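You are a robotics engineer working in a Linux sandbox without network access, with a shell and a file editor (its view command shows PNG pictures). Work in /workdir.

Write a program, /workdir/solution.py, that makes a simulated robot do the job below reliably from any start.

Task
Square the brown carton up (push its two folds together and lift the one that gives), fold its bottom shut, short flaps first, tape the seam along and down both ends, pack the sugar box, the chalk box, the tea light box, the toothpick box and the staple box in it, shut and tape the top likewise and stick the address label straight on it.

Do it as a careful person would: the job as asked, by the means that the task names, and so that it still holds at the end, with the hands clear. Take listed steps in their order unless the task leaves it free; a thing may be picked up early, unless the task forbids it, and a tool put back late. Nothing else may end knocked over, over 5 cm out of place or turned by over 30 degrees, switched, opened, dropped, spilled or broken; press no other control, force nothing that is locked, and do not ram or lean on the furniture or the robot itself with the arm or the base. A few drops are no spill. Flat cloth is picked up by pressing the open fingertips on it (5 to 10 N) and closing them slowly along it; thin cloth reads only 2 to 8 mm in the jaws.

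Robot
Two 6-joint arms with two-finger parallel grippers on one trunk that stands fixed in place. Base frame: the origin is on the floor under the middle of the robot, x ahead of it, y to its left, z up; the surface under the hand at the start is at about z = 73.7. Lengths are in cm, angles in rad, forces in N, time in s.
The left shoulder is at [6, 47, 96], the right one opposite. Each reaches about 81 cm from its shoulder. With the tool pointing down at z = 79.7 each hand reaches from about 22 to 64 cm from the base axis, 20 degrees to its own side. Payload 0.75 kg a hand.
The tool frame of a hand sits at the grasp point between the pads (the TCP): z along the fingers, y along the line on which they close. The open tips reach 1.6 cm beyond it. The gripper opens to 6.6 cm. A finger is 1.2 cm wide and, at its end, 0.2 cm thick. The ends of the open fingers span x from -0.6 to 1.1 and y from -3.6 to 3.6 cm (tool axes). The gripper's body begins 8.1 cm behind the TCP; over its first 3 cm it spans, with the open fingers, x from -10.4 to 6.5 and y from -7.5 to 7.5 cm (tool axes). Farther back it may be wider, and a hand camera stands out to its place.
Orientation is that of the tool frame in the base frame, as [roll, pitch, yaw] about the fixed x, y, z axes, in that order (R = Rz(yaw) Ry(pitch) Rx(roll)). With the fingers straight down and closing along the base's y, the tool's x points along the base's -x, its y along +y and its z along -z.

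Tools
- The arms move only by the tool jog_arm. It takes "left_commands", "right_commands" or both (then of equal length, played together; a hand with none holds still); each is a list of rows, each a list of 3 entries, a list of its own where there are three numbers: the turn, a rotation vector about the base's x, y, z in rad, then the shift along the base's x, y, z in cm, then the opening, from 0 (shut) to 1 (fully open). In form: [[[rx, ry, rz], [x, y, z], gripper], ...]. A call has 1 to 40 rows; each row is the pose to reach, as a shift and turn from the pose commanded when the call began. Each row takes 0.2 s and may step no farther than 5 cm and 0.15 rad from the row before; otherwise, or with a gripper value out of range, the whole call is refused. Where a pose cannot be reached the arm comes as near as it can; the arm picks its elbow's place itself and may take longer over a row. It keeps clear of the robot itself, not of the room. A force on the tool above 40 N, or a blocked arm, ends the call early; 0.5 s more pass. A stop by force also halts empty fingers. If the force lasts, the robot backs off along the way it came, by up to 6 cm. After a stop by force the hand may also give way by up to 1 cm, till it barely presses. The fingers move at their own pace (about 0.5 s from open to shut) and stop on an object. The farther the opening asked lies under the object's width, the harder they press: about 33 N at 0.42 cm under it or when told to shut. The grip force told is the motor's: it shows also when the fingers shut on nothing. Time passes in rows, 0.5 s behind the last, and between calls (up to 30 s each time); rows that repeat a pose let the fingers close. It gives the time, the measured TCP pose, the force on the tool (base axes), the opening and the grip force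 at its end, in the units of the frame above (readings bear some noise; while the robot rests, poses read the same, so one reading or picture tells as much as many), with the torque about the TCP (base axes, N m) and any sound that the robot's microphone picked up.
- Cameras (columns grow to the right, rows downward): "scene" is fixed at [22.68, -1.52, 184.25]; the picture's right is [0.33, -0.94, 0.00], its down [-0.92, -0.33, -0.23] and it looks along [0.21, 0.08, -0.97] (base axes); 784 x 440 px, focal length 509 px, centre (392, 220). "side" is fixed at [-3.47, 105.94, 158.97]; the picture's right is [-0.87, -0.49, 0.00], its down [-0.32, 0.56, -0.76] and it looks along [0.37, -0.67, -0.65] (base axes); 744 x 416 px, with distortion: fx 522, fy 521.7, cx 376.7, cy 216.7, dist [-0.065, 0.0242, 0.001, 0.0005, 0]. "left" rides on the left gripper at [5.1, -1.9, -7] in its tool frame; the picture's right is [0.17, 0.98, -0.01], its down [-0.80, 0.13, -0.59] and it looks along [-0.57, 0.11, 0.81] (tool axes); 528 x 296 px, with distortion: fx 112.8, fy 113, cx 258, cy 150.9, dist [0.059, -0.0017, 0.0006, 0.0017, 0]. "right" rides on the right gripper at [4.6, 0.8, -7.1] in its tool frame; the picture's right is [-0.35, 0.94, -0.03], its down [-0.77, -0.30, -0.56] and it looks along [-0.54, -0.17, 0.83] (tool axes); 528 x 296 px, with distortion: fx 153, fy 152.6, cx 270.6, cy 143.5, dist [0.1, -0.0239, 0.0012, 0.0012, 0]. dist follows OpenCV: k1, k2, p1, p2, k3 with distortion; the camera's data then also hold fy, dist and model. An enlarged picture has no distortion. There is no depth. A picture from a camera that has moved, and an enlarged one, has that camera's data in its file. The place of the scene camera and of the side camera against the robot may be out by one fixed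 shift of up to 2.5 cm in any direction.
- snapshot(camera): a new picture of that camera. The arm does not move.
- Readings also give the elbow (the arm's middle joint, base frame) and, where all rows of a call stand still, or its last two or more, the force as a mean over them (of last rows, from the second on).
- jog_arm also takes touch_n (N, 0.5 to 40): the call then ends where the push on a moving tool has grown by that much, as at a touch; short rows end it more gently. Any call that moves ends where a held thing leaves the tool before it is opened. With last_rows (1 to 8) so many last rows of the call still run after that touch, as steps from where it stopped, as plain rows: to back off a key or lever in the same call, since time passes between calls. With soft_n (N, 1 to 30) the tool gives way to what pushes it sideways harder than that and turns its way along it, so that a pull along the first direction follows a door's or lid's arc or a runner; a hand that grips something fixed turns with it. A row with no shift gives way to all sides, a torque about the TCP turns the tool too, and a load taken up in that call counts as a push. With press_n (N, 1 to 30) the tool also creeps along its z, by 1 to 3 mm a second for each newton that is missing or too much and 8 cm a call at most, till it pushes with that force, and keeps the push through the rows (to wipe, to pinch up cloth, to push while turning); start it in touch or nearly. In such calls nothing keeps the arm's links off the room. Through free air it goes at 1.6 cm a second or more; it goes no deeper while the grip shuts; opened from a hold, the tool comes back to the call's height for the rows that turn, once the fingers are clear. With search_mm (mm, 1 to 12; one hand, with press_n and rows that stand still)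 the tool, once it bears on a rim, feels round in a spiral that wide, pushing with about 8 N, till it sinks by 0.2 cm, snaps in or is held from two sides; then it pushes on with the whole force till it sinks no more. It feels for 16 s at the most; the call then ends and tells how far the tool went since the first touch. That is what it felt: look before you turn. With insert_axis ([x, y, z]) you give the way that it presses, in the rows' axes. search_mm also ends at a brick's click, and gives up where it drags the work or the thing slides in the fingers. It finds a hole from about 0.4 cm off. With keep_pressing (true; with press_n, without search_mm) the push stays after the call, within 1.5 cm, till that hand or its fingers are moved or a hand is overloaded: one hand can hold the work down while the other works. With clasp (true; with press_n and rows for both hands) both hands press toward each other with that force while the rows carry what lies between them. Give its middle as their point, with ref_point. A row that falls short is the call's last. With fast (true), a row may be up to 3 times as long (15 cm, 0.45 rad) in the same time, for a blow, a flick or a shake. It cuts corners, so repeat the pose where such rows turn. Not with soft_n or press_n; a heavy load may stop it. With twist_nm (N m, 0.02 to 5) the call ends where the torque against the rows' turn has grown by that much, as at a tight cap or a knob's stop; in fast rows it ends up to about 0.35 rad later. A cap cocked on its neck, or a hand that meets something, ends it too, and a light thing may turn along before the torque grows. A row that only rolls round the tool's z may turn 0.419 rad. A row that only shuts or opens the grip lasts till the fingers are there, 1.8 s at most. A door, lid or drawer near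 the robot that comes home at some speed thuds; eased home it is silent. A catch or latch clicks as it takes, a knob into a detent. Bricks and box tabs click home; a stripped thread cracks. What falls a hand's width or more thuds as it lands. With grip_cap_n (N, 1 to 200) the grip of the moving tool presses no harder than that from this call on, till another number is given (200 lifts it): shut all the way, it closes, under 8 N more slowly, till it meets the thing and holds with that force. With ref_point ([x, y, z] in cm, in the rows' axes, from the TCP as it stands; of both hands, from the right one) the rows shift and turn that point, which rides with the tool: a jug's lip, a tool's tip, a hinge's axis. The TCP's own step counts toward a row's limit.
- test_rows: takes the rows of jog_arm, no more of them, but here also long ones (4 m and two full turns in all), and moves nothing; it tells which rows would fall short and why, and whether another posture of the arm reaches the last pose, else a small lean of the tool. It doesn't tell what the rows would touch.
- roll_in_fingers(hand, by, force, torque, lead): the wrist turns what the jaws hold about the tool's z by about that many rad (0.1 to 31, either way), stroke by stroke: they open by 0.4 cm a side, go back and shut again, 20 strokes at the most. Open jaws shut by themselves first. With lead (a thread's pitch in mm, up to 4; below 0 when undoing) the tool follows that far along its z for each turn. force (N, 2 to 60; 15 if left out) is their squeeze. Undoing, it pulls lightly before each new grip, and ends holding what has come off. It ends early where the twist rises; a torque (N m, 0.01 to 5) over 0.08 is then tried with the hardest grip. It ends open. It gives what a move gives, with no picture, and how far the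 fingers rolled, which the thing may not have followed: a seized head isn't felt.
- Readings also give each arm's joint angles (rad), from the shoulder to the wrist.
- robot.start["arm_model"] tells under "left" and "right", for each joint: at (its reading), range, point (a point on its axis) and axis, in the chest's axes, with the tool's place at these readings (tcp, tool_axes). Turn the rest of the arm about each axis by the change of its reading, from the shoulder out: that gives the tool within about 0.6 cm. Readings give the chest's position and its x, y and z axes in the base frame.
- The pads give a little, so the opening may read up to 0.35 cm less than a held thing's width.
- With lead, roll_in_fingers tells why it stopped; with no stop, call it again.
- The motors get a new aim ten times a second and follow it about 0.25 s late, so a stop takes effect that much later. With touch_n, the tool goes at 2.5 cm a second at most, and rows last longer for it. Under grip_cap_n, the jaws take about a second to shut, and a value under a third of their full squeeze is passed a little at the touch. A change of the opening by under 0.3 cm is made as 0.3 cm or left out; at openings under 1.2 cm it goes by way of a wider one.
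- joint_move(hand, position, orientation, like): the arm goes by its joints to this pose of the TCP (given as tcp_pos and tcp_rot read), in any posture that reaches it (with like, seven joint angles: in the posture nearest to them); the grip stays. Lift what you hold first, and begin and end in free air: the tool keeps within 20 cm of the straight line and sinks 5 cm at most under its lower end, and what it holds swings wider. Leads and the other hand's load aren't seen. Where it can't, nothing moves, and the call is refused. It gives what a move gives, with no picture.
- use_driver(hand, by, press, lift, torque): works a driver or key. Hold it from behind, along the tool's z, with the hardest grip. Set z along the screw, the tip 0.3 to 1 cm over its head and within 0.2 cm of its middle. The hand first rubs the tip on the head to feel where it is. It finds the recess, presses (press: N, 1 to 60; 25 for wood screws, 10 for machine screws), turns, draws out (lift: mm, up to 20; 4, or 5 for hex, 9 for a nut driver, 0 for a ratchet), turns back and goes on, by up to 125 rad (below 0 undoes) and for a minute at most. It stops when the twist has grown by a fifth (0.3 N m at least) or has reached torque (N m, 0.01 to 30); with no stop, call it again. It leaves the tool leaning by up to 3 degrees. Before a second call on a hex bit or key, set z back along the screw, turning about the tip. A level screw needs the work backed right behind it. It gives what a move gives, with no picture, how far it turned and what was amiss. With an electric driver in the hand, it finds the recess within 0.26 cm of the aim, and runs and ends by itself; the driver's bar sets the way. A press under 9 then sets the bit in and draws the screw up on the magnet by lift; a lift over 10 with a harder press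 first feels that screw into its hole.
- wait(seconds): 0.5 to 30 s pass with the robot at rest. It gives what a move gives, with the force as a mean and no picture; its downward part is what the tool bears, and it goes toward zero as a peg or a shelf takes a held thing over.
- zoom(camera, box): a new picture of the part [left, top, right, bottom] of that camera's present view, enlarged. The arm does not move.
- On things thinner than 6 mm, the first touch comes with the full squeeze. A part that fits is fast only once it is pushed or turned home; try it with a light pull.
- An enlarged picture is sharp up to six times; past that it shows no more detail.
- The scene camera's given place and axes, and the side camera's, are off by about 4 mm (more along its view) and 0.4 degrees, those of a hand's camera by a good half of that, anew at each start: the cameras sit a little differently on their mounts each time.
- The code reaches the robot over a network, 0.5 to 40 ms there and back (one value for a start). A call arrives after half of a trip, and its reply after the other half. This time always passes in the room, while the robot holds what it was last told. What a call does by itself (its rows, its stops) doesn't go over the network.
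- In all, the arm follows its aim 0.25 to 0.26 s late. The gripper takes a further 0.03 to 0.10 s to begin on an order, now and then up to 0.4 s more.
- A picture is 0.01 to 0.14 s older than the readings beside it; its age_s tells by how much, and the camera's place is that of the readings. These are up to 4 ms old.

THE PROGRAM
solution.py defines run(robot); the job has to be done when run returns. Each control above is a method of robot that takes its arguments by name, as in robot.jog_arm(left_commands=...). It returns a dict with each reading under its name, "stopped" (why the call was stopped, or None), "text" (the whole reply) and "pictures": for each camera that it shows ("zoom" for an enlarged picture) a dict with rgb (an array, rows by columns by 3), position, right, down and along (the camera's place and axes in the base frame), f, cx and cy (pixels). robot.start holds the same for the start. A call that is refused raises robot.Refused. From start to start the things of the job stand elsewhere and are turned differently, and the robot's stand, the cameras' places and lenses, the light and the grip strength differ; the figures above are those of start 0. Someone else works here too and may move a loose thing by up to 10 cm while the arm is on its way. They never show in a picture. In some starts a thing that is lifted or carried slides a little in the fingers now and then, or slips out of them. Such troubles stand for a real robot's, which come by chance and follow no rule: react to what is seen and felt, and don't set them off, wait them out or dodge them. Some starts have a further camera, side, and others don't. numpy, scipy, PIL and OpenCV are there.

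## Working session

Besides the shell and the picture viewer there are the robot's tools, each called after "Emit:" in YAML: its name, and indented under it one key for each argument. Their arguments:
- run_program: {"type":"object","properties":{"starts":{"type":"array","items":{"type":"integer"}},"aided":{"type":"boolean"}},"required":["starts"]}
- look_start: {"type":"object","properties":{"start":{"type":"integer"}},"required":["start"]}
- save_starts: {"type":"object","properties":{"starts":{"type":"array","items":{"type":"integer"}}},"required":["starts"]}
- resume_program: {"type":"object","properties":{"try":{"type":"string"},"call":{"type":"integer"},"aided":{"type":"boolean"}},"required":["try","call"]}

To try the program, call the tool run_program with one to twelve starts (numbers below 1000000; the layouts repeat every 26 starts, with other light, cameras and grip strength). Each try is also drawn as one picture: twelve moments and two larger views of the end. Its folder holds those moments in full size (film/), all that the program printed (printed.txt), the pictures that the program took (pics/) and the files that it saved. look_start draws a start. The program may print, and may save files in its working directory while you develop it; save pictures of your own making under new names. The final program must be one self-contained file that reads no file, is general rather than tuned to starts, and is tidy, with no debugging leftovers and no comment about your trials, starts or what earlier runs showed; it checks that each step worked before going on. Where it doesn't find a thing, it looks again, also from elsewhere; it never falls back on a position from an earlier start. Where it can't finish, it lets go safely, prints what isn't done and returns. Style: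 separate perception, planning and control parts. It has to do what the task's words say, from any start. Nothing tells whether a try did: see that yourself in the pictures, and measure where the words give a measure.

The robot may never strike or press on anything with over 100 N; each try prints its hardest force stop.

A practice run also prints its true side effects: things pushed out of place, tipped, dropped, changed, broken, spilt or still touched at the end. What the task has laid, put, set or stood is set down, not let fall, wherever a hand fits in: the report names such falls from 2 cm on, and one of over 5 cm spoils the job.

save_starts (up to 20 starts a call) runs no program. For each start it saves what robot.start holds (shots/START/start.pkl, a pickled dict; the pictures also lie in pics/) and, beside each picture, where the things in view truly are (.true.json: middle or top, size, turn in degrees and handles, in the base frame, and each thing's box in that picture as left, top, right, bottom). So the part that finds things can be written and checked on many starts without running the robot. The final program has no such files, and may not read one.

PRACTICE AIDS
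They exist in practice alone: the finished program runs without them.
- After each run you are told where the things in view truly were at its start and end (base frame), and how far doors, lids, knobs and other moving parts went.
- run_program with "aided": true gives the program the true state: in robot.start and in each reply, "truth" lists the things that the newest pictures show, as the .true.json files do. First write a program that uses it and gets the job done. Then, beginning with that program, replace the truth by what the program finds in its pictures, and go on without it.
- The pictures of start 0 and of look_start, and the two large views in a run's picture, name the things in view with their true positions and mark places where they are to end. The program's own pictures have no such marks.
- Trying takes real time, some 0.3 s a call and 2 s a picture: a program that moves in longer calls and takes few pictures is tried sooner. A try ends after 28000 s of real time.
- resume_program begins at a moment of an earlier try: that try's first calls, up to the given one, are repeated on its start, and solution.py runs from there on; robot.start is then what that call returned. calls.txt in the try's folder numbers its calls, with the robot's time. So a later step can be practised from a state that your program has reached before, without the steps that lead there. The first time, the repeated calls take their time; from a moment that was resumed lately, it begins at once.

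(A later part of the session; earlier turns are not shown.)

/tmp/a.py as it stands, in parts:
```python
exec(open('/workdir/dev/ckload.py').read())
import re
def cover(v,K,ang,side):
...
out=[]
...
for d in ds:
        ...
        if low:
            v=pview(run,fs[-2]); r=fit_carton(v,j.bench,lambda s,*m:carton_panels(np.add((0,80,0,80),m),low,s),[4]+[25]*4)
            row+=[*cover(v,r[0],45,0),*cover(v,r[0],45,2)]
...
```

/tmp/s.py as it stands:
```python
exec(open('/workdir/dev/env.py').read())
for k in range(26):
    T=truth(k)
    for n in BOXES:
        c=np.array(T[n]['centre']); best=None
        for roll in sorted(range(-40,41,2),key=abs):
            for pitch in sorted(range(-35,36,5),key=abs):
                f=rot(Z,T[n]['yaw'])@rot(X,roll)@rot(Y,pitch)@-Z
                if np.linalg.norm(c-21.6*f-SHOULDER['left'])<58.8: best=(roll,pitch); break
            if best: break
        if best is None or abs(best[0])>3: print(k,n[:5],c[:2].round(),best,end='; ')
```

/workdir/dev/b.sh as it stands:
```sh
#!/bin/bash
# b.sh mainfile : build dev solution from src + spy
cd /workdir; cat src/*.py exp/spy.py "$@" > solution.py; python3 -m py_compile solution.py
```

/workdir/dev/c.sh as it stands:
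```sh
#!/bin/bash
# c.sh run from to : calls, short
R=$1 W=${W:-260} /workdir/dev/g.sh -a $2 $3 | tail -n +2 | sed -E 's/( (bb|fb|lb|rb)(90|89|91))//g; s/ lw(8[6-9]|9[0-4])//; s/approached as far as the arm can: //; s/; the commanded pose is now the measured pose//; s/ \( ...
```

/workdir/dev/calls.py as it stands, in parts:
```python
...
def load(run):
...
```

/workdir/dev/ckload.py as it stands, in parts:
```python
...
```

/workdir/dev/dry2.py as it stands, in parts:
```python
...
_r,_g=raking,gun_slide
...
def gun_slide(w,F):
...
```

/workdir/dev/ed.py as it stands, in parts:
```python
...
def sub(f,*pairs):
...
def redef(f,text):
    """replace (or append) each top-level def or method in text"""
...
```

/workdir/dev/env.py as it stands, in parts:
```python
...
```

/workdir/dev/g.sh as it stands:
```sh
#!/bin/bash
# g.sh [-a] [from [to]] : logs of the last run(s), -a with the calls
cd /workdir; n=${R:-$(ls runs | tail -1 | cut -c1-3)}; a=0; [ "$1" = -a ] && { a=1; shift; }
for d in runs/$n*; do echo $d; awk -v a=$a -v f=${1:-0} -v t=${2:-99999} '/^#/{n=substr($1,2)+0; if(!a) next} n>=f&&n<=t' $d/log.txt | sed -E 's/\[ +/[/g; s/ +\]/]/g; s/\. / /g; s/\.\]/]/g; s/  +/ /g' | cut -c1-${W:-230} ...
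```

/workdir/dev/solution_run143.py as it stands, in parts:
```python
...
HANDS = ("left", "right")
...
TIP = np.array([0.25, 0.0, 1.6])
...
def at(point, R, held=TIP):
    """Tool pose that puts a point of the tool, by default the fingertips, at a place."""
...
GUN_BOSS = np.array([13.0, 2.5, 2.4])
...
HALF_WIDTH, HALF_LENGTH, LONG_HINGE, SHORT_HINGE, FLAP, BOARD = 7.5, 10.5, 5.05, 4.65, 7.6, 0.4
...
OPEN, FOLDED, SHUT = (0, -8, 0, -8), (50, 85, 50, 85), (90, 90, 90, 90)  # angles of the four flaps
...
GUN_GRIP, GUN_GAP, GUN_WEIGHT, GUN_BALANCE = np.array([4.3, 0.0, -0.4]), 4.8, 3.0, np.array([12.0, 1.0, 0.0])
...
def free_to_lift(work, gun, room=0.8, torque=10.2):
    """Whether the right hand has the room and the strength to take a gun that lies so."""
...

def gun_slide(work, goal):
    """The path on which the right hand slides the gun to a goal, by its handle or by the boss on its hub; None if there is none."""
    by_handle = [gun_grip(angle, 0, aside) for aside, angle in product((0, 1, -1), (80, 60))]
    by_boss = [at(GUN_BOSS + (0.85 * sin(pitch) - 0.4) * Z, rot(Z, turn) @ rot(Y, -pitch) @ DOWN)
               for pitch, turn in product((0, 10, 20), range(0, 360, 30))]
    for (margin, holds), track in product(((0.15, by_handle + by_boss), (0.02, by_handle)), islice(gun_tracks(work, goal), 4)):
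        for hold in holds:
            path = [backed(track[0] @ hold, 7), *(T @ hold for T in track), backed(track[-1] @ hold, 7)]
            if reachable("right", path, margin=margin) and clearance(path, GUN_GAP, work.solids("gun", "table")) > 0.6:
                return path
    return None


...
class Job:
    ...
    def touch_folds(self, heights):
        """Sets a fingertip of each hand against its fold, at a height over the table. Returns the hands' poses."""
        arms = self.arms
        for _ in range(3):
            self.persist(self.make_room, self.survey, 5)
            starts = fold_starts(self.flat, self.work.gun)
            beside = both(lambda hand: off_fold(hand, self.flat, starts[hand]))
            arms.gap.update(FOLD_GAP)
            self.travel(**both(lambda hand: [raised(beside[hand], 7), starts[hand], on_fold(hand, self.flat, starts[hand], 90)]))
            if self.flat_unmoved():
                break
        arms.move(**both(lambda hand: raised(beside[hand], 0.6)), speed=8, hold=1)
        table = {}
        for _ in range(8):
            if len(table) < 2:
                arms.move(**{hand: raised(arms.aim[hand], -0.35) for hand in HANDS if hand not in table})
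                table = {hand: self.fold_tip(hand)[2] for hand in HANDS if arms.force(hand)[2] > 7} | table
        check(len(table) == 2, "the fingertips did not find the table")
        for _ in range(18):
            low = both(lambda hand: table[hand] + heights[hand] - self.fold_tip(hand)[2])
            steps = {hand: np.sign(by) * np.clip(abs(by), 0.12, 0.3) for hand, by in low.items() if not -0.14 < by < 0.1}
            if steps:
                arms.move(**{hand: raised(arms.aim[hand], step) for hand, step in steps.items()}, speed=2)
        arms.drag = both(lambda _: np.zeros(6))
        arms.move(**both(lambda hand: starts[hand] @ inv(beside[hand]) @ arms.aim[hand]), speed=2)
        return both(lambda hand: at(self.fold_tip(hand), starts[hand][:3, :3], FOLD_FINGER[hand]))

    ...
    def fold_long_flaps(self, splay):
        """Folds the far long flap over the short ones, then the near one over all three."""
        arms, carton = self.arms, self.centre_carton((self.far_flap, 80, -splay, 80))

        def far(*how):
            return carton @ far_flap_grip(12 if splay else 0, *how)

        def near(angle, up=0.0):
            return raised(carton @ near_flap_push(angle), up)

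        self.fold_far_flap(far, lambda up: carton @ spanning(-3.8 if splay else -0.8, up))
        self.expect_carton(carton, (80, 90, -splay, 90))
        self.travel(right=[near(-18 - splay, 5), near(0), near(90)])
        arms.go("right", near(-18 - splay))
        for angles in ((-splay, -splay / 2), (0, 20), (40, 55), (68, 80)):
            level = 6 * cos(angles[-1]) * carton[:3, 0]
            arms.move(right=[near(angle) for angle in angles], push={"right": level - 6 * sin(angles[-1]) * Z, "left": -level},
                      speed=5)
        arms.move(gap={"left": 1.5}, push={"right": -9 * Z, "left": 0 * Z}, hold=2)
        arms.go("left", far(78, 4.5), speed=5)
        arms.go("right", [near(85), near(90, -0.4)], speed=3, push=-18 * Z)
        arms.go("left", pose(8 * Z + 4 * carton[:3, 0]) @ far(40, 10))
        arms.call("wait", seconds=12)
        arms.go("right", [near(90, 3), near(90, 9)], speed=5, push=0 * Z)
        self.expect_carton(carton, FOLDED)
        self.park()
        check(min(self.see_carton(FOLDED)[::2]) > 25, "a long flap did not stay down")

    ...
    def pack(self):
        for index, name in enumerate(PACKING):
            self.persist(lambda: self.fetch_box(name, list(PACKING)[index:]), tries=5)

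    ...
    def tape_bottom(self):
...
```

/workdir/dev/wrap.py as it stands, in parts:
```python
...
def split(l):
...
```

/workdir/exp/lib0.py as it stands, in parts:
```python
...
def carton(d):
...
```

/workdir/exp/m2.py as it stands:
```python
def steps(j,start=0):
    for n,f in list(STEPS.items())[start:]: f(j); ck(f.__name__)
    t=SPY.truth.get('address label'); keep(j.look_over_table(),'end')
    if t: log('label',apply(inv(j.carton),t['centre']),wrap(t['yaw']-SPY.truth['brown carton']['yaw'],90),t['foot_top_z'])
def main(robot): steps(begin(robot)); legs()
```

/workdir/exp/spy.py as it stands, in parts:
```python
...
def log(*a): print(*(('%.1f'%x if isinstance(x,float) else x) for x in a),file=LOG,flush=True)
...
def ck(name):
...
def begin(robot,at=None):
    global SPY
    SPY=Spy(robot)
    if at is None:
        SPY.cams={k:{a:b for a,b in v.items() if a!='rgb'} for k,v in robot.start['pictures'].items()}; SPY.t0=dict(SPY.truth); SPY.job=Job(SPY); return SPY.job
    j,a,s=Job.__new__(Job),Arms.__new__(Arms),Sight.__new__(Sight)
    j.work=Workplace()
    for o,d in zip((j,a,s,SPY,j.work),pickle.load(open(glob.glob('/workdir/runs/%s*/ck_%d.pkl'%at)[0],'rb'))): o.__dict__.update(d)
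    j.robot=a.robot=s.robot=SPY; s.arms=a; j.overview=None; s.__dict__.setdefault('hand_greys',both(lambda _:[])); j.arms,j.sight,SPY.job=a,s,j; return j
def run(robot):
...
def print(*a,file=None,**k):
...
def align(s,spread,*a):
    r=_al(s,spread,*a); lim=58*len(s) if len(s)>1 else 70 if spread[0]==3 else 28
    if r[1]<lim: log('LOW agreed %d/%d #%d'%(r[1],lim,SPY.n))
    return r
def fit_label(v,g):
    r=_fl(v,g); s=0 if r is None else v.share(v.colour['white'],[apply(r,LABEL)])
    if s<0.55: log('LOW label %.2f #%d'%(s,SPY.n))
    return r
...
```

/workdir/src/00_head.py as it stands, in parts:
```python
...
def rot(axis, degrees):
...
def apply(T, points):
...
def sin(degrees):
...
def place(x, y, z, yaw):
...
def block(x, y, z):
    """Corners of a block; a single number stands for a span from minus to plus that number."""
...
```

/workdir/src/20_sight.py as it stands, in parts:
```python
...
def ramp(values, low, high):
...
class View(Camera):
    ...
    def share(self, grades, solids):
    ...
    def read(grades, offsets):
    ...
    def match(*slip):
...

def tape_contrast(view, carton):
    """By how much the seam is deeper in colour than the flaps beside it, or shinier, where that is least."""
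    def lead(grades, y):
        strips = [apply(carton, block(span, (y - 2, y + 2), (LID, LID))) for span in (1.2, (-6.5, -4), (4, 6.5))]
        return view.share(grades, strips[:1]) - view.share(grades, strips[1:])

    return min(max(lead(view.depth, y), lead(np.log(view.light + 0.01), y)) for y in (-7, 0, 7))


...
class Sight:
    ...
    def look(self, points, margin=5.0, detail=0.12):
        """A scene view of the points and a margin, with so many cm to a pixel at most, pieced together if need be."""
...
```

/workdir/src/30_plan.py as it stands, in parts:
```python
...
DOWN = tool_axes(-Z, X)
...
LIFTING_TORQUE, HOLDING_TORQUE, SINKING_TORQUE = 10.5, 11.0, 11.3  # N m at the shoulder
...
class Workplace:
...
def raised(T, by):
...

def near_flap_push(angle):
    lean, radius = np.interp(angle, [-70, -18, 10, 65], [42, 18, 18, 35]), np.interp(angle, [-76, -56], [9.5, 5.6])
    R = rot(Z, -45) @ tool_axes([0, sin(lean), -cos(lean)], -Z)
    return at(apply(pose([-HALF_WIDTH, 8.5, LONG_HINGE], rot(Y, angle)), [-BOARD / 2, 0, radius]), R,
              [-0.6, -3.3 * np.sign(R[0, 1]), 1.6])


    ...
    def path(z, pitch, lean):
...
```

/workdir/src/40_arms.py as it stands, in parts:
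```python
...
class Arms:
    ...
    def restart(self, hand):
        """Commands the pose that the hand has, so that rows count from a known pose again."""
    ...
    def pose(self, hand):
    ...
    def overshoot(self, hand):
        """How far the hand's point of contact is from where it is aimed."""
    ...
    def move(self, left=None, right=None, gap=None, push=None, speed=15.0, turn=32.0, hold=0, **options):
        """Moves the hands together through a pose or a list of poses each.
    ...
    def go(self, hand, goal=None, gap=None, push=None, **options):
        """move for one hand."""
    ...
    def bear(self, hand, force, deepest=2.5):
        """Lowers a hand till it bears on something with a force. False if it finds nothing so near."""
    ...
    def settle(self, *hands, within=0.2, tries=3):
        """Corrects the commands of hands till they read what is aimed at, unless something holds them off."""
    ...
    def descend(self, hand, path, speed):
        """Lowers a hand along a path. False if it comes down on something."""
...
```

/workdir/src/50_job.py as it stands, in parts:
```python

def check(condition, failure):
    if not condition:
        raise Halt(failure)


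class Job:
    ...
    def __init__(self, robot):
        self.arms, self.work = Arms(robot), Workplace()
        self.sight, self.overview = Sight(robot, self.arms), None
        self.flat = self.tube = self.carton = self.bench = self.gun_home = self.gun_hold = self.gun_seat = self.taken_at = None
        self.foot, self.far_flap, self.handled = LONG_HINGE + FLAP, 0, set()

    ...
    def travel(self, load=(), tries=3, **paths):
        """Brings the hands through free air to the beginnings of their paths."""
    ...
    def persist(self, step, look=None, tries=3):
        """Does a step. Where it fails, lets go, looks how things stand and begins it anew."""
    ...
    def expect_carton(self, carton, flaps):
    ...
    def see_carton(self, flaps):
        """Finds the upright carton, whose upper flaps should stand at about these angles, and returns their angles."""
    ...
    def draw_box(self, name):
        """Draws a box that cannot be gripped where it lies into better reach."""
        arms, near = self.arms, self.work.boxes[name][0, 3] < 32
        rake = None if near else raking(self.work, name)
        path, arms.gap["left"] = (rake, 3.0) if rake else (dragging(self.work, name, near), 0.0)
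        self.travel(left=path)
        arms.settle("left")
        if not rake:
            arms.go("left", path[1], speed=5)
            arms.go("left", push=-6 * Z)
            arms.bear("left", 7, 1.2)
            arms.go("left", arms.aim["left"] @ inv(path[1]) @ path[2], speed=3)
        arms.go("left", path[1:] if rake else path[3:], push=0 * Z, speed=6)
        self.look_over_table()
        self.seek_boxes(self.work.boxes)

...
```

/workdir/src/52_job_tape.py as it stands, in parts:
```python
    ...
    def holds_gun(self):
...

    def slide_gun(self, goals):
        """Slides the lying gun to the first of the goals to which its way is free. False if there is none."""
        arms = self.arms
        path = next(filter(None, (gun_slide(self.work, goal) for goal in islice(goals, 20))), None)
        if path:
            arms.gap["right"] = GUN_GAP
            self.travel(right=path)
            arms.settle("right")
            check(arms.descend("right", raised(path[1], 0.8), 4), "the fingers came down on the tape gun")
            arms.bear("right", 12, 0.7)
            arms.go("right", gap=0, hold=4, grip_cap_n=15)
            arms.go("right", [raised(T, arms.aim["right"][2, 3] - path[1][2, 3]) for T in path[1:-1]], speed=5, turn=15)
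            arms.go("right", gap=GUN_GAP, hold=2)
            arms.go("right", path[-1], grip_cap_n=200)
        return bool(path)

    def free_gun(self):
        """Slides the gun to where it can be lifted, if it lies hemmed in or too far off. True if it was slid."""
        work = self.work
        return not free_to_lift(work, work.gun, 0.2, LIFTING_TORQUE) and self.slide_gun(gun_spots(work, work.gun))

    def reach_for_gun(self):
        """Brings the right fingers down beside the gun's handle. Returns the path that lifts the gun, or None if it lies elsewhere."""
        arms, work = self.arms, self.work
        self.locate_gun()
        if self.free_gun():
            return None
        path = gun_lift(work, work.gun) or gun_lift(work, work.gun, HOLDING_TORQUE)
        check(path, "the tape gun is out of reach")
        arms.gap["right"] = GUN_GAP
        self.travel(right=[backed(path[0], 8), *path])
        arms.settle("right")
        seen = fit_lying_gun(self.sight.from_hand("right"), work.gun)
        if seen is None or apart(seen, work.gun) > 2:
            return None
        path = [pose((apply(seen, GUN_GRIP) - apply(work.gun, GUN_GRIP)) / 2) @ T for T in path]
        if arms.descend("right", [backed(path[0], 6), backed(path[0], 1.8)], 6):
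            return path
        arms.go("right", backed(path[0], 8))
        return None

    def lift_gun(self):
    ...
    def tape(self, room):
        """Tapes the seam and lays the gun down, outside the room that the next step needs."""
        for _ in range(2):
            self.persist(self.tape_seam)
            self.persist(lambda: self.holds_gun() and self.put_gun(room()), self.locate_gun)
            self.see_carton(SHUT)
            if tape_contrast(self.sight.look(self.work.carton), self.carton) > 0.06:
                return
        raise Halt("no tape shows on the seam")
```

```bash
cd /workdir && rm /tmp/g?.pkl; sed -i 's/fit_carton(v,j.bench,/fit_carton(v,j.carton,/; s/^            row+=/            if r: row+=/' /tmp/a.py; python3 /tmp/a.py 0 & python3 /tmp/a.py 1; wait; cat > /tmp/b.py <<'E'
import pickle,numpy as np,re,glob
np.set_printoptions(precision=2,suppress=True)
o=pickle.load(open('/tmp/g0.pkl','rb'))+pickle.load(open('/tmp/g1.pkl','rb')); print(len(o))
bad=[x for x in o if x[0]=='149_start1034']; print(np.array(bad[0][3:])); o=[x for x in o if x not in bad]
for k,nm in enumerate(['afar','anear','far br','far li','near br','near li','open far br','li','open near br','li']): print(nm,np.percentile([x[3+k] for x in o if len(x)>3+k],[0,2,10,50,90,98,100]))
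lag=[]
for f in glob.glob('/workdir/runs/1[34][0-9]_*/log.txt'):
    L=[l for l in open(f) if l.startswith('#')]
    for i,l in enumerate(L):
        m=re.match(r'#\d+ l .* o 1\.[3-6] r \[.*?\] e \[(.*?)\] F .* o 6\.',l)
        if m and ' o 0.2 r' in L[i-1]:
            m2=re.match(r'#\d+ r \[.*?\] e \[(.*?)\]',L[i+2])
            if m2: lag.append((np.linalg.norm(np.array(m[1].split(),float)[:2]),float(m2[1].split()[2]),f.split('/')[-2],l.split()[0]))
print(len(lag),np.percentile([x[0] for x in lag],[50,90,99]),np.percentile([x[1] for x in lag],[50,90,99,100])); print([(round(float(x[0]),1),*x[1:]) for x in sorted(lag)[-4:]])
E
python3 /tmp/b.py
```

```text
117
[43.85 40.75  1.    0.96  0.    0.03  0.    0.43  0.    0.11]
afar [38.83 48.87 51.18 52.12 58.97 61.   62.62]
anear [37.49 40.1  42.53 48.59 52.58 56.75 61.05]
far br [1. 1. 1. 1. 1. 1. 1.]
far li [0.87 0.95 0.99 1.12 1.3  1.42 1.45]
near br [1. 1. 1. 1. 1. 1. 1.]
near li [1.05 1.07 1.15 1.3  1.47 1.61 1.71]
open far br [0.   0.   0.   0.   0.86 1.   1.  ]
li [0.1  0.19 0.27 0.39 0.54 0.61 0.62]
open near br [0.   0.   0.   0.   0.03 0.2  0.81]
li [0.06 0.07 0.26 0.45 0.55 0.57 0.6 ]
53 [1.22 1.57 2.26] [0.3  0.4  0.88 1.3 ]
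[(1.6, 0.4, '140_start1006', '#205'), (1.7, 0.2, '148_start1032', '#199'), (1.7, 0.3, '149_start1048', '#166'), (2.9, 1.3, '149_start1034', '#238')]
```

```bash
cd /workdir && python3 - <<'E'
exec(open('/workdir/dev/ed.py').read())
sub('30_plan',('pose([-HALF_WIDTH, 8.5, LONG_HINGE], rot(Y, angle))','pose([-HALF_WIDTH, 7.2, LONG_HINGE], rot(Y, angle))'),
('def near_flap_push(angle):\n','def near_flap_push(angle):\n    """The open right hand astride the near long flap, with the outer finger against it."""\n'))
sub('20_sight',('def tape_contrast(view, carton):','''def flaps_showing(view, carton):
    """How much lit card shows, where that is least, at the places of the two folded long flaps over the carton's middle."""
    card, patch = view.colour["brown"] * ramp(view.light, 0.6, 0.8), block((BOARD, BOARD), 1.5, (4, 6.5))
    flap = pose([HALF_WIDTH, 0, LONG_HINGE], rot(Y, -FOLDED[0]))
    return min(view.share(card, [apply(carton @ place(0, 0, 0, yaw) @ flap, patch)]) for yaw in (0, 180))


def tape_contrast(view, carton):'''))
sub('51_job_carton',('''                      speed=5)
        arms.move(gap={"left": 1.5}''','''                      speed=5)
        check(np.linalg.norm(arms.overshoot("right")[:2]) < 2.5, "the near flap did not go down")
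        arms.move(gap={"left": 1.5}'''),
('''        check(min(self.see_carton(FOLDED)[::2]) > 25, "a long flap did not stay down")''',
'''        check(min(self.see_carton(FOLDED)[::2]) > 25 and flaps_showing(self.sight.look(self.work.carton), self.carton) > 0.5,
              "a long flap did not stay down")'''),
('self.persist(self.make_room, self.survey, 5)','self.persist(self.make_room, self.survey, CARRYING_TRIES)'))
sub('54_job_pack',('tries=5)','tries=CARRYING_TRIES)'))
sub('50_job',('def check(condition','CARRYING_TRIES = 7  # for steps in which a thing may slip out of the fingers\n\n\ndef check(condition'),
('self.foot, self.far_flap, self.handled = LONG_HINGE + FLAP, 0, set()','self.foot, self.far_flap, self.failed_slides, self.handled = LONG_HINGE + FLAP, 0, 0, set()'))
sub('52_job_tape',('self.persist(self.tape_seam)','self.persist(self.tape_seam, tries=CARRYING_TRIES)'))
redef('52_job_tape','''    def slide_gun(self, goals):
        """Slides the lying gun to the first of the goals to which its way is free, with another grip after each failure.

        False if there is no such way, or if sliding keeps failing and the gun can be lifted instead.
        """
        arms, work = self.arms, self.work
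        paths = list(islice((path for goal in islice(goals, 20) for path in gun_slides(work, goal)), self.failed_slides + 1))
        if not paths or self.failed_slides > 1 and free_to_lift(work, work.gun, 0.2, LIFTING_TORQUE):
            self.failed_slides = 0
            return False
        path, arms.gap["right"] = paths[-1], GUN_GAP
        self.failed_slides += 1
        self.travel(right=path)
        arms.settle("right")
        check(arms.descend("right", raised(path[1], 0.8), 4), "the fingers came down on the tape gun")
        arms.bear("right", 12, 0.7 + max(0, arms.overshoot("right")[2]))
        arms.go("right", gap=0, hold=4, grip_cap_n=15)
        check(self.holds_gun(), "the fingers missed the tape gun")
        arms.go("right", [raised(T, arms.aim["right"][2, 3] - path[1][2, 3]) for T in path[1:-1]], speed=5, turn=15)
        arms.go("right", gap=GUN_GAP, hold=2)
        arms.go("right", path[-1], grip_cap_n=200)
        self.failed_slides = 0
        return True
''')
sub('32_plan_tape',('''def gun_slide(work, goal):
    """The path on which the right hand slides the gun to a goal, by its handle or by the boss on its hub; None if there is none."""''',
'''def gun_slides(work, goal):
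    """The paths, best first, on which the right hand slides the gun to a goal, by its handle or by the boss on its hub."""'''),
('''    by_boss = [at(GUN_BOSS + (0.85 * sin(pitch) - 0.4) * Z, rot(Z, turn) @ rot(Y, -pitch) @ DOWN)
''','''    by_boss = [at(GUN_BOSS - 0.35 * Z, rot(Z, turn) @ rot(Y, -pitch) @ DOWN, TIP + pitch / 35 * X)
'''),
('''> 0.6:
                return path
    return None
''','''> 0.6:
                yield path
'''))
E
grep -n "^TIP\|TIP =\|TIP," src/00_head.py | head -3; sed -n '/^def at(/,/^$/p' src/00_head.py; sed -n '/def overshoot/,/^$/p' src/40_arms.py; head -8 src/50_job.py; tail -5 src/40_arms.py; grep -rn "gun_slide\b" src dev exp --include=*.py | grep -v solution_run | cut -c1-120
```

```text
    def overshoot(self, hand):
        """How far the hand's point of contact is from where it is aimed."""
        return apply(self.pose(hand), self.contact[hand]) - apply(self.aim[hand], self.contact[hand])



CARRYING_TRIES = 7  # for steps in which a thing may slip out of the fingers


def check(condition, failure):
    if not condition:
        raise Halt(failure)
        """Lowers a hand along a path. False if it comes down on something."""
        self.go(hand, path, speed=speed)
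        if self.overshoot(hand)[2] > 0.6:
            self.settle(hand, within=0.6, tries=2)
        return self.overshoot(hand)[2] < 0.85
dev/dry2.py:36:_r,_g=raking,gun_slide
dev/dry2.py:38:def gun_slide(w,F):
```

```bash
cd /workdir && grep -n "TIP" src/0*.py src/30_plan.py | head -4 | cut -c1-170; sed -n 36,42p dev/dry2.py; python3 - <<'E'
exec(open('/workdir/dev/ed.py').read())
sub('exp/spy.py',("j.overview=None;","j.overview=None; j.__dict__.setdefault('failed_slides',0);"))
E
cat > exp/m3.py <<'E'
def main(robot): steps(begin(robot,('149_start1046',679)),8)
E
dev/b.sh exp/m2.py exp/m3.py
```

```text
src/05_arm.py:3:TIP = np.array([0.25, 0.0, 1.6])
src/05_arm.py:11:def at(point, R, held=TIP):
src/05_arm.py:16:def joint_torques(hand, q, push=0 * Z, contact=TIP, burden=(0.0, TIP)):
src/30_plan.py:84:def reachable(hand, poses, burden=(0.0, TIP), margin=0.08, torque=LIFTING_TORQUE):
_r,_g=raking,gun_slide
def raking(w,n): p=_r(w,n); w.boxes[n]=pose((p[4]-p[1])[:3,3]*[.85,.85,0])@w.boxes[n] if p else w.boxes[n]; return p
def gun_slide(w,F):
    p=_g(w,F)
    if p: print('%s%.0f'%('hb'[int(p[1][2,3]>F[2,3]+2)],apart(p[0],p[-1])),end=' '); w.gun=F
    return p
if os.path.exists('/workdir/dev/dry_more.py'): exec(open('/workdir/dev/dry_more.py').read())
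```

```bash
cd /workdir && python3 - <<'E'
exec(open('/workdir/dev/ed.py').read())
sub('dev/dry2.py',('raking,gun_slide\n','raking,gun_slides\n'),('''def gun_slide(w,F):
    p=_g(w,F)
''','''def gun_slides(w,F):
    p=next(_g(w,F),None)
'''),("w.gun=F\n    return p","w.gun=F\n    return [p] if p else []"))
E
```

```text
(no output)
```

Emit:
resume_program:
  try: "149_start1046"
  call: 679
  aided: true

```text
start 1046: the program ran to its end; ended at 1509 s after 43 calls; force stops 0; side effects: none; picture: runs/150_start1046/film.png
truly, at the start (base frame, cm): brown carton middle [37.4, 2.8, 74.5], turned -91.0 degrees; sugar box middle [60.7, 19.4, 76.1], turned 86.0 degrees; brown carton inside top [32.9, 2.9, 82.2], turned -91.0 degrees; chalk box middle [40.3, 42.1, 75.4], turned 118.0 degrees; tea light box middle [51.2, 34.2, 76.0], turned -40.0 degrees; toothpick box middle [36.3, 26.8, 76.0], turned 14.0 degrees; staple box middle [46.1, 25.1, 75.6], turned 71.0 degrees; address label middle [42.7, -47.0, 81.8], turned -105.0 degrees; brown carton back wall middle [37.0, -12.2, 75.4], turned to 178.0 degrees (shut 90.0, open 0.0); brown carton back bottom flap middle [28.1, -12.0, 75.4], turned to 0.0 degrees (shut 90.0, open 0.0); brown carton left wall middle [37.5, 5.8, 75.1], turned to 2.0 degrees (shut 90.0, open 0.0); brown carton front bottom flap middle [28.5, 3.0, 74.5], turned to 0.0 degrees (shut 90.0, open 0.0); brown carton back top flap middle [45.9, -12.4, 75.4], turned to 0.0 degrees (shut 90.0, open 0.0); brown carton left bottom flap middle [29.0, 6.0, 75.1], turned to 0.0 degrees (shut 90.0, open 0.0); brown carton front top flap middle [46.3, 2.6, 74.5], turned to 0.0 degrees (shut 90.0, open 0.0); brown carton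 left top flap middle [46.0, 5.6, 75.1], turned to 0.0 degrees (shut 90.0, open 0.0)
truly, at the end (base frame, cm): brown carton middle [46.0, 10.0, 79.5], turned -38.0 degrees; sugar box middle [40.4, 3.5, 76.5], turned 53.0 degrees; brown carton inside top [41.3, 3.9, 75.1], turned -38.0 degrees; chalk box middle [40.7, 3.8, 79.4], turned 52.0 degrees; tea light box middle [46.0, -0.4, 76.7], turned -129.0 degrees; toothpick box middle [34.8, 9.2, 76.7], turned -131.0 degrees; staple box middle [42.0, 5.6, 81.8], turned 54.0 degrees; address label middle [39.1, 1.4, 84.8], turned 55.0 degrees
truly, parts that move: brown carton back wall turns from 90 (shut) to 0 (open) degrees: 178 at the start, 45 to 178 on the way, 87.7 at the end; brown carton back bottom flap turns from 90 (shut) to 0 (open) degrees: 0 at the start, -1.5 to 90.3 on the way, 90 at the end; brown carton left wall turns from 90 (shut) to 0 (open) degrees: 2 at the start, 2 to 135 on the way, 92.3 at the end; brown carton front bottom flap turns from 90 (shut) to 0 (open) degrees: 0 at the start, -0.3 to 90.3 on the way, 90 at the end; brown carton back top flap turns from 90 (shut) to 0 (open) degrees: 0 at the start, -97.9 to 90.3 on the way, 90.3 at the end; brown carton left bottom flap turns from 90 (shut) to 0 (open) degrees: 0 at the start, -12.9 to 126.1 on the way, 89.7 at the end; brown carton front top flap turns from 90 (shut) to 0 (open) degrees: 0 at the start, -4.8 to 90.3 on the way, 90.2 at the end; brown carton left top flap turns from 90 (shut) to 0 (open) degrees: 0 at the start, -12.6 to 124.4 on the way, 90 at the end
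```

```bash
cd /workdir && F='s/|.*//; s/  */ /g'; dev/c.sh 150_start1046 680 741 | sed "$F" | cut -c1-100 | grep -v " 106"; cat > exp/m3.py <<'E'
def main(robot):
    j=begin(robot,('149_start1034',246)); j.arms.reading=robot.start; [j.arms.restart(h) for h in HANDS]
    j.arms.gap.update(left=0,right=6.6); j.carton=place(36.8,1.9,j.carton[2,3],45); j.expect_carton(j.carton,(80,90,0,90)); SPY.n=237; n=[]
    def step():
        n.append(1); check(len(n)>1,'test'); j.fold_long_flaps(0)
    j.persist(step, lambda: j.see_carton((j.far_flap, 80, 0, 80)))
    j.tape_bottom(); ck('tape_bottom')
E
dev/b.sh exp/m2.py exp/m3.py
```

```text
#684 r [57.6 -42.9 86.1] e [-.1 .2 .1] F [-6 1 1] o 4.8 
#685 r [57.8 -42.9 85.9] e [.1 .2 0] F [-5 0 1] o 4.8 
#686 r [58.8 -41.2 80.2] e [0 -.3 .1] F [-6 0 1] o 4.8 
#687 r [59.1 -41.2 80] e [.3 -.3 .2] F [-4 0 0] o 4.8 
#688 r [59 -41.1 79.8] e [.2 -.2 .3] F [-5 0 5] o 4.8 
#689 r [59.1 -41.2 79.8] e [.4 -.3 .7] F [-4 -2 9] o 4.9 
#690 r [59.2 -40.9 79.8] e [.4 0 .7] F [-3 0 8] o 2.8 
#691 r [57.5 -26.2 79.8] e [3 2.3 .7] F [-4 -1 0] o .0 
 !691 stopped in row 38 (right hand): the held thing left the tool; the commanded pose is now th
#692 
Trying again: stopped in row 38 (right hand): the held thing left the tool.
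#695 r [55.7 -26.8 86.4] e [-.1 0 -0] F [2 0 -3] o .0 
#696 r [10.2 -76.1 105.9] e [.2 -.1 -.1] F [1 -4 1] o .0 
#701 r [58.9 -24.8 86.2] e [0 .5 0] F [-9 -3 -1] o 4.8 
#702 r [58.8 -25.2 85.7] e [-.1 .1 -.4] F [6 3 1] o 4.8 
#703 r [58.8 -25.2 85.7] e [-.1 .1 -.5] F [3 1 0] o 4.8 
#704 r [58.8 -25.3 85.7] e [-.1 -.1 -.5] F [8 4 -1] o 4.8 
#705 r [58.9 -25.4 80.7] e [0 -.1 .8] F [1 0 2] o 4.8 
#706 r [58.8 -25.4 80] e [-.1 -.1 .1] F [-3 -2 2] o 4.8 
#707 r [58.8 -25.4 79.7] e [-.1 -.1 .1] F [-3 -1 2] o 4.8 
#708 r [58.9 -25.3 79.5] e [0 -.1 .2] F [-1 -1 3] o 4.8 
#709 r [59 -25.3 79.5] e [.1 0 .6] F [-1 -1 7] o 4.8 
#710 r [59 -25.3 79.6] e [.1 0 .7] F [-6 -2 7] o 2.8 
#711 r [54.4 -28.6 79.6] e [.3 0 .7] F [8 4 1] o 2.8 
#712 r [54.5 -28.9 79.6] e [.4 -.3 .7] F [8 2 1] o 4.8 
#713 r [54.3 -29 86.4] e [.3 -.4 .2] F [2 1 -2] o 4.8 
#714 r [10 -76.1 105.9] e [0 -.1 -.1] F [0 -4 2] o 4.8 
CK tidy_up 718 t=1507
label [-3.4 -.4 5.1] 3.0 [84.8, 84.8]
```

Emit:
resume_program:
  try: "149_start1034"
  call: 237
  aided: true

```text
start 1034: the program ran to its end; ended at 802 s after 137 calls; force stops 0; side effects: none; picture: runs/151_start1034/film.png
truly, at the start (base frame, cm): brown carton middle [46.6, 2.3, 74.0], turned -98.0 degrees; sugar box middle [34.5, 44.3, 75.6], turned -142.0 degrees; brown carton inside top [42.2, 2.9, 81.7], turned -98.0 degrees; chalk box middle [38.3, 25.6, 74.9], turned 102.0 degrees; tea light box middle [25.4, 33.4, 75.5], turned 112.0 degrees; toothpick box middle [29.8, 18.8, 75.5], turned -47.0 degrees; staple box middle [52.2, 25.6, 75.1], turned 176.0 degrees; address label middle [52.6, -46.8, 81.3], turned -100.0 degrees; brown carton back bottom flap middle [35.7, -11.3, 74.9], turned to 0.0 degrees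 (shut 90.0, open 0.0); brown carton front bottom flap middle [37.8, 3.6, 74.0], turned to 0.0 degrees (shut 90.0, open 0.0); brown carton left bottom flap middle [38.6, 6.5, 74.6], turned to 0.0 degrees (shut 90.0, open 0.0); brown carton right bottom flap middle [35.7, -14.3, 74.3], turned to -0.0 degrees (shut 90.0, open 0.0); brown carton back wall middle [44.5, -12.5, 74.9], turned to 178.0 degrees (shut 90.0, open 0.0); brown carton left wall middle [47.1, 5.3, 74.6], turned to 2.0 degrees (shut 90.0, open 0.0); brown carton back top flap middle [53.3, -13.8, 74.9], turned to 0.0 degrees (shut 90.0, open 0.0); brown carton front top flap middle [55.4, 1.1, 74.0], turned to 0.0 degrees (shut 90.0, open 0.0)
truly, at the end (base frame, cm): brown carton middle [40.0, -13.5, 86.5], turned -47.0 degrees; sugar box middle [34.5, 44.3, 75.6], turned -142.0 degrees; brown carton inside top [45.7, -8.3, 90.9], turned -47.0 degrees; chalk box middle [38.3, 25.6, 74.9], turned 102.0 degrees; tea light box middle [25.4, 33.4, 75.5], turned 112.0 degrees; toothpick box middle [29.2, 23.5, 75.5], turned 13.0 degrees; staple box middle [51.0, 27.8, 75.1], turned 156.0 degrees; address label middle [52.6, -46.8, 81.3], turned -100.0 degrees
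truly, parts that move: brown carton back bottom flap turns from 90 (shut) to 0 (open) degrees: 0 at the start, -2.6 to 90.3 on the way, 90.3 at the end; brown carton front bottom flap turns from 90 (shut) to 0 (open) degrees: 0 at the start, -1.4 to 90.3 on the way, 90.3 at the end; brown carton left bottom flap turns from 90 (shut) to 0 (open) degrees: 0 at the start, -13.8 to 128.8 on the way, 90 at the end; brown carton right bottom flap turns from 90 (shut) to 0 (open) degrees: -0 at the start, -14.6 to 129.3 on the way, 90 at the end; brown carton back wall turns from 90 (shut) to 0 (open) degrees: 178 at the start, 45 to 178 on the way, 89.6 at the end; brown carton left wall turns from 90 (shut) to 0 (open) degrees: 2 at the start, 2 to 135 on the way, 90.4 at the end; brown carton back top flap turns from 90 (shut) to 0 (open) degrees: 0 at the start, -0.2 to 2.6 on the way, 0.6 at the end; brown carton front top flap turns from 90 (shut) to 0 (open) degrees: 0 at the start, -1.3 to 1.3 on the way, 0.4 at the end
```

```bash
cd /workdir && dev/t.sh | cut -c1-500; cat dev/t.sh; dev/b.sh exp/m2.py; python3 dev/dry2.py 'whole(j)' 6 | tail -3;  dev/b.sh exp/m2.py
```

```text
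runs/151_start1034;again: test.;LOW agreed 9/28 #245;LOW agreed 10/28 #247; !248 right hand  (row 27: the arm is stretched; short by 3.8 cm and 0.105 rad) [-0.3, -0.0, 1.7, -1.3, 0.13, 0.17] [0.08;372;
#!/bin/bash
/workdir/dev/s.sh "$@" | sed -E 's/ held#[^;]*;//g; s/ fit#[^;]*err[^;]*;//g; s/ fit#[0-9]+ \[[^;]*;//g; s/w 3[4-6]\.[0-9];//g; s/;[-r_R]{3,12}S?(, rip)?//g; s/(calibrate|square_up|shut_bottom|tape_bottom|fill|shut_top|tape_top|stick_label|tidy_up) ([0-9]+)/\2/g'
FAIL [('fold_flaps', 543), ('persist', 77), ('<lambda>', 543), ('fold_long_flaps', 537), ('flaps_showing', 349)] TypeError: 'function' object is not subscriptable
6 110 calls 276s
```

```bash
cd /workdir && dev/c.sh 151_start1034 238 262 | sed 's/ e \[[^]]*\]//g;s/  */ /g' | cut -c1-150; grep -n "tape_contrast" dev/dry2.py | cut -c1-200
```

```text
#238 l [32.5 7.9 92.8] F [5 0 0] o .2 r [29.6 7.3 93.4] F [-7 0 4] o 6.6 | bb79 bt3 fb25 rb88 C[32.6 -4.7 86.5] -42 90
#239 l [31.9 7.3 93.5] F [-1 1 0] o 2.2 | bb78 fb16 rb88 C[35.9 -5.2 86.5] -37 90
#240 l [27.4 9.6 100.2] F [0 0 -4] o 2.2 | bb78 fb16 rb88 C[35.9 -5.2 86.5] -37 90
#241 r [32 6.3 93.4] F [-3 0 3] o 6.6 | bb78 fb16 rb88 C[35.9 -5.2 86.5] -37 90
#242 r [32.7 3 103.9] F [0 -1 -3] o 6.6 | bb46 fb11 lb88 rb85 C[36.6 -9.2 86.5] -25 90
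#243 l [21.6 73 102.3] F [0 0 -3] o 2.2 r [12.9 -77.5 105.1] F [1 -6 1] o 6.6 | C[36.6 -9.2 86.5] -25 90
#244 l [9.5 75.7 106.5] F [0 0 -4] o 2.2 r [12.9 -77.5 105.1] F [1 -5 1] o 6.6 | C[36.6 -9.2 86.5] -25 90
LOW agreed 9/28 #245
 fit#245 [-1.6 -5.2] 20 [0 6 0 5 0] err .8 -.2 0 | 
LOW agreed 10/28 #247
 fit#247 [-1.6 -5.2] 20 [0 6 0 4 0] err .8 -.1 0 | 
#248 l [60.1 28.5 119.2] F [-4 1 1] o .0 r [61.6 -25 98.8] F [-2 0 1] o .0 | bb46 fb11 rb85 C[36.6 -9.2 86.5] -25 90
 !248 right hand out of reach, row 27 (row 27: the arm is stretched; short by 3.8 cm and .105 rad) [-.3, -.0, 1.7, -1.3, .13, .17] [.08, 1.08, .25, 1.
#249 | bb46 fb11 rb85 C[36.6 -9.2 86.5] -25 90
#250 | bb46 fb11 rb85 C[36.6 -9.2 86.5] -25 90
#251 l [25.6 3.5 97.7] F [0 2 0] o .0 r [52.4 -8.8 97.4] F [13 5 0] o .0 | bb46 fb11 lb88 rb85 C[36.6 -9.2 86.5] -25 90
#252 l [27.6 2.8 85.5] F [-1 -1 2] o .0 r [51.3 -8.4 85.5] F [2 0 2] o .0 | bb46 lb88 rb85 C[36.6 -9.2 86.5] -25 90
#253 l [29.2 1.5 85.5] F [-8 10 3] o .0 r [49.4 -7.6 85.3] F [15 1 0] o .0 | bb45 lb88 rb85 C[36.5 -9.8 86.5] -24 90
#254 l [29.2 5.2 85.3] F [-3 -4 0] o .0 r [47.3 -7.6 85.3] F [11 0 0] o .0 | bb44 lb88 rb85 C[34 -7.2 86.5] -35 90
#255 l [29.3 8.6 85.3] F [-2 -2 1] o .0 r [44.8 -7.1 85.3] F [11 -2 0] o .0 | bb44 lb88 rb85 C[31.7 -4.4 86.5] -45 90
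#256 l [27.6 10.3 85.4] F [2 -5 -2] o .0 r [46.1 -8.4 85.4] F [-4 -2 1] o .0 | bb44 lb88 rb85 C[31.3 -3.9 86.5] -46 90
#257 l [26 11.7 97.4] F [0 0 -3] o .0 r [47.4 -9.7 97.5] F [-1 1 -3] o .0 | bb44 fb11 lb88 rb85 C[31.3 -3.9 86.5] -46 90
#258 l [23.1 75.6 106.2] F [-1 1 -3] o .0 r [9.9 -76.3 106.1] F [0 -5 1] o .0 | C[31.3 -3.9 86.5] -46 90
#259 l [10.2 76 106] F [0 0 2] o .0 r [9.9 -76.3 106.1] F [1 -4 2] o .0 | C[31.3 -3.9 86.5] -46 90
#261 l [44.6 44.2 103.6] F [3 -3 0] o 5.0 | bb44 lb88 C[31.3 -3.9 86.5] -46 90
#262 l [28.4 14.6 100] F [0 -1 2] o 5.0 | bb44 fb11 lb88 rb85 C[31.3 -3.9 86.5] -46 90
```

```bash
cd /workdir && grep -n "box_showing\|tape_contrast" dev/*.py | grep -v "solution_run" | cut -c1-160
```

```text
dev/dry_more.py:22:tape_contrast=box_showing=lambda *a:1
```

```bash
cd /workdir && sed -i 's/^tape_contrast=box_showing=/flaps_showing=tape_contrast=box_showing=/' dev/dry_more.py && python3 - <<'E'
exec(open('/workdir/dev/ed.py').read())
sub('exp/m2.py',("    if r[1]<lim: log('LOW agreed","    if lim==28: SPY.__dict__.setdefault('ag',[]).append(r[1])\n    elif r[1]<lim: log('LOW agreed"),
("def fit_label(v,g):","""_fc3,_fs=fit_carton,flaps_showing
def fit_carton(*a):
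    SPY.ag=[]; r=_fc3(*a)
    if SPY.ag and max(SPY.ag)<20: log('LOW agreed %d #%d'%(max(SPY.ag),SPY.n))
    return r
def flaps_showing(*a):
    r=_fs(*a)
    if r<.9: log('LOW flaps %.2f #%d'%(r,SPY.n))
    return r
def fit_label(v,g):"""))
sub('dev/t.sh',("'s/ held#","'s/stopped[^;]*left the tool[^;]*;[^;]*;/SLIP;/g; s/ +\\(row [0-9]*: the arm can.t take that pose from this posture[^;]*;[^;]*;/ SHORT;/g; s/ held#"))
E
dev/b.sh exp/m2.py; python3 dev/dry2.py 'whole(j)' 6 | tail -3; python3 dev/dry2.py 'whole(j)' 19 | tail -3;  dev/b.sh exp/m2.py
```

```text
P46,-8,45 P49,-10,48 S41,6,53 h6 6 454 calls 1206s pack_box/l/tq=11.0
Trying again: the toothpick box cannot be taken from above.
FAIL [('pack', 858), ('persist', 83), ('<lambda>', 858), ('fetch_box', 854)] Halt: the toothpick box cannot be taken from above
19 425 calls 1075sTraceback (most recent call last):
  File "<stdin>", line 2, in <module>
  File "<string>", line 5, in sub
AssertionError:     if r[1]<lim: log('LOW agreed
```

```bash
cd /workdir && grep -n "dragging" dev/dry*.py | cut -c1-200; grep -l "LOW agreed" exp/*.py; python3 - <<'E'
exec(open('/workdir/dev/ed.py').read())
sub('exp/spy.py',("    if r[1]<lim: log('LOW agreed","    if lim==28: SPY.__dict__.setdefault('ag',[]).append(r[1])\n    elif r[1]<lim: log('LOW agreed"),
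("def fit_label(v,g):","""_fc3,_fs=fit_carton,flaps_showing
def fit_carton(*a):
    SPY.ag=[]; r=_fc3(*a)
    if SPY.ag and max(SPY.ag)<20: log('LOW agreed %d #%d'%(max(SPY.ag),SPY.n))
    return r
def flaps_showing(*a):
    r=_fs(*a)
    if r<.9: log('LOW flaps %.2f #%d'%(r,SPY.n))
    return r
def fit_label(v,g):"""))
sub('dev/t.sh',("'s/ held#","'s/stopped[^;]*left the tool[^;]*;[^;]*;/SLIP;/g; s/ +\\(row [0-9]*: the arm can.t take that pose from this posture[^;]*;[^;]*;/ SHORT;/g; s/ held#"))
E
dev/b.sh exp/m2.py; python3 dev/dry2.py 'whole(j)' 7 | tail -3; dev/b.sh exp/m2.py
```

```text
exp/spy.py
h6 P47,-9,45 P50,-10,48 S41,6,53 h4 7 466 calls 1263s pack_box/l/tq=10.9
```

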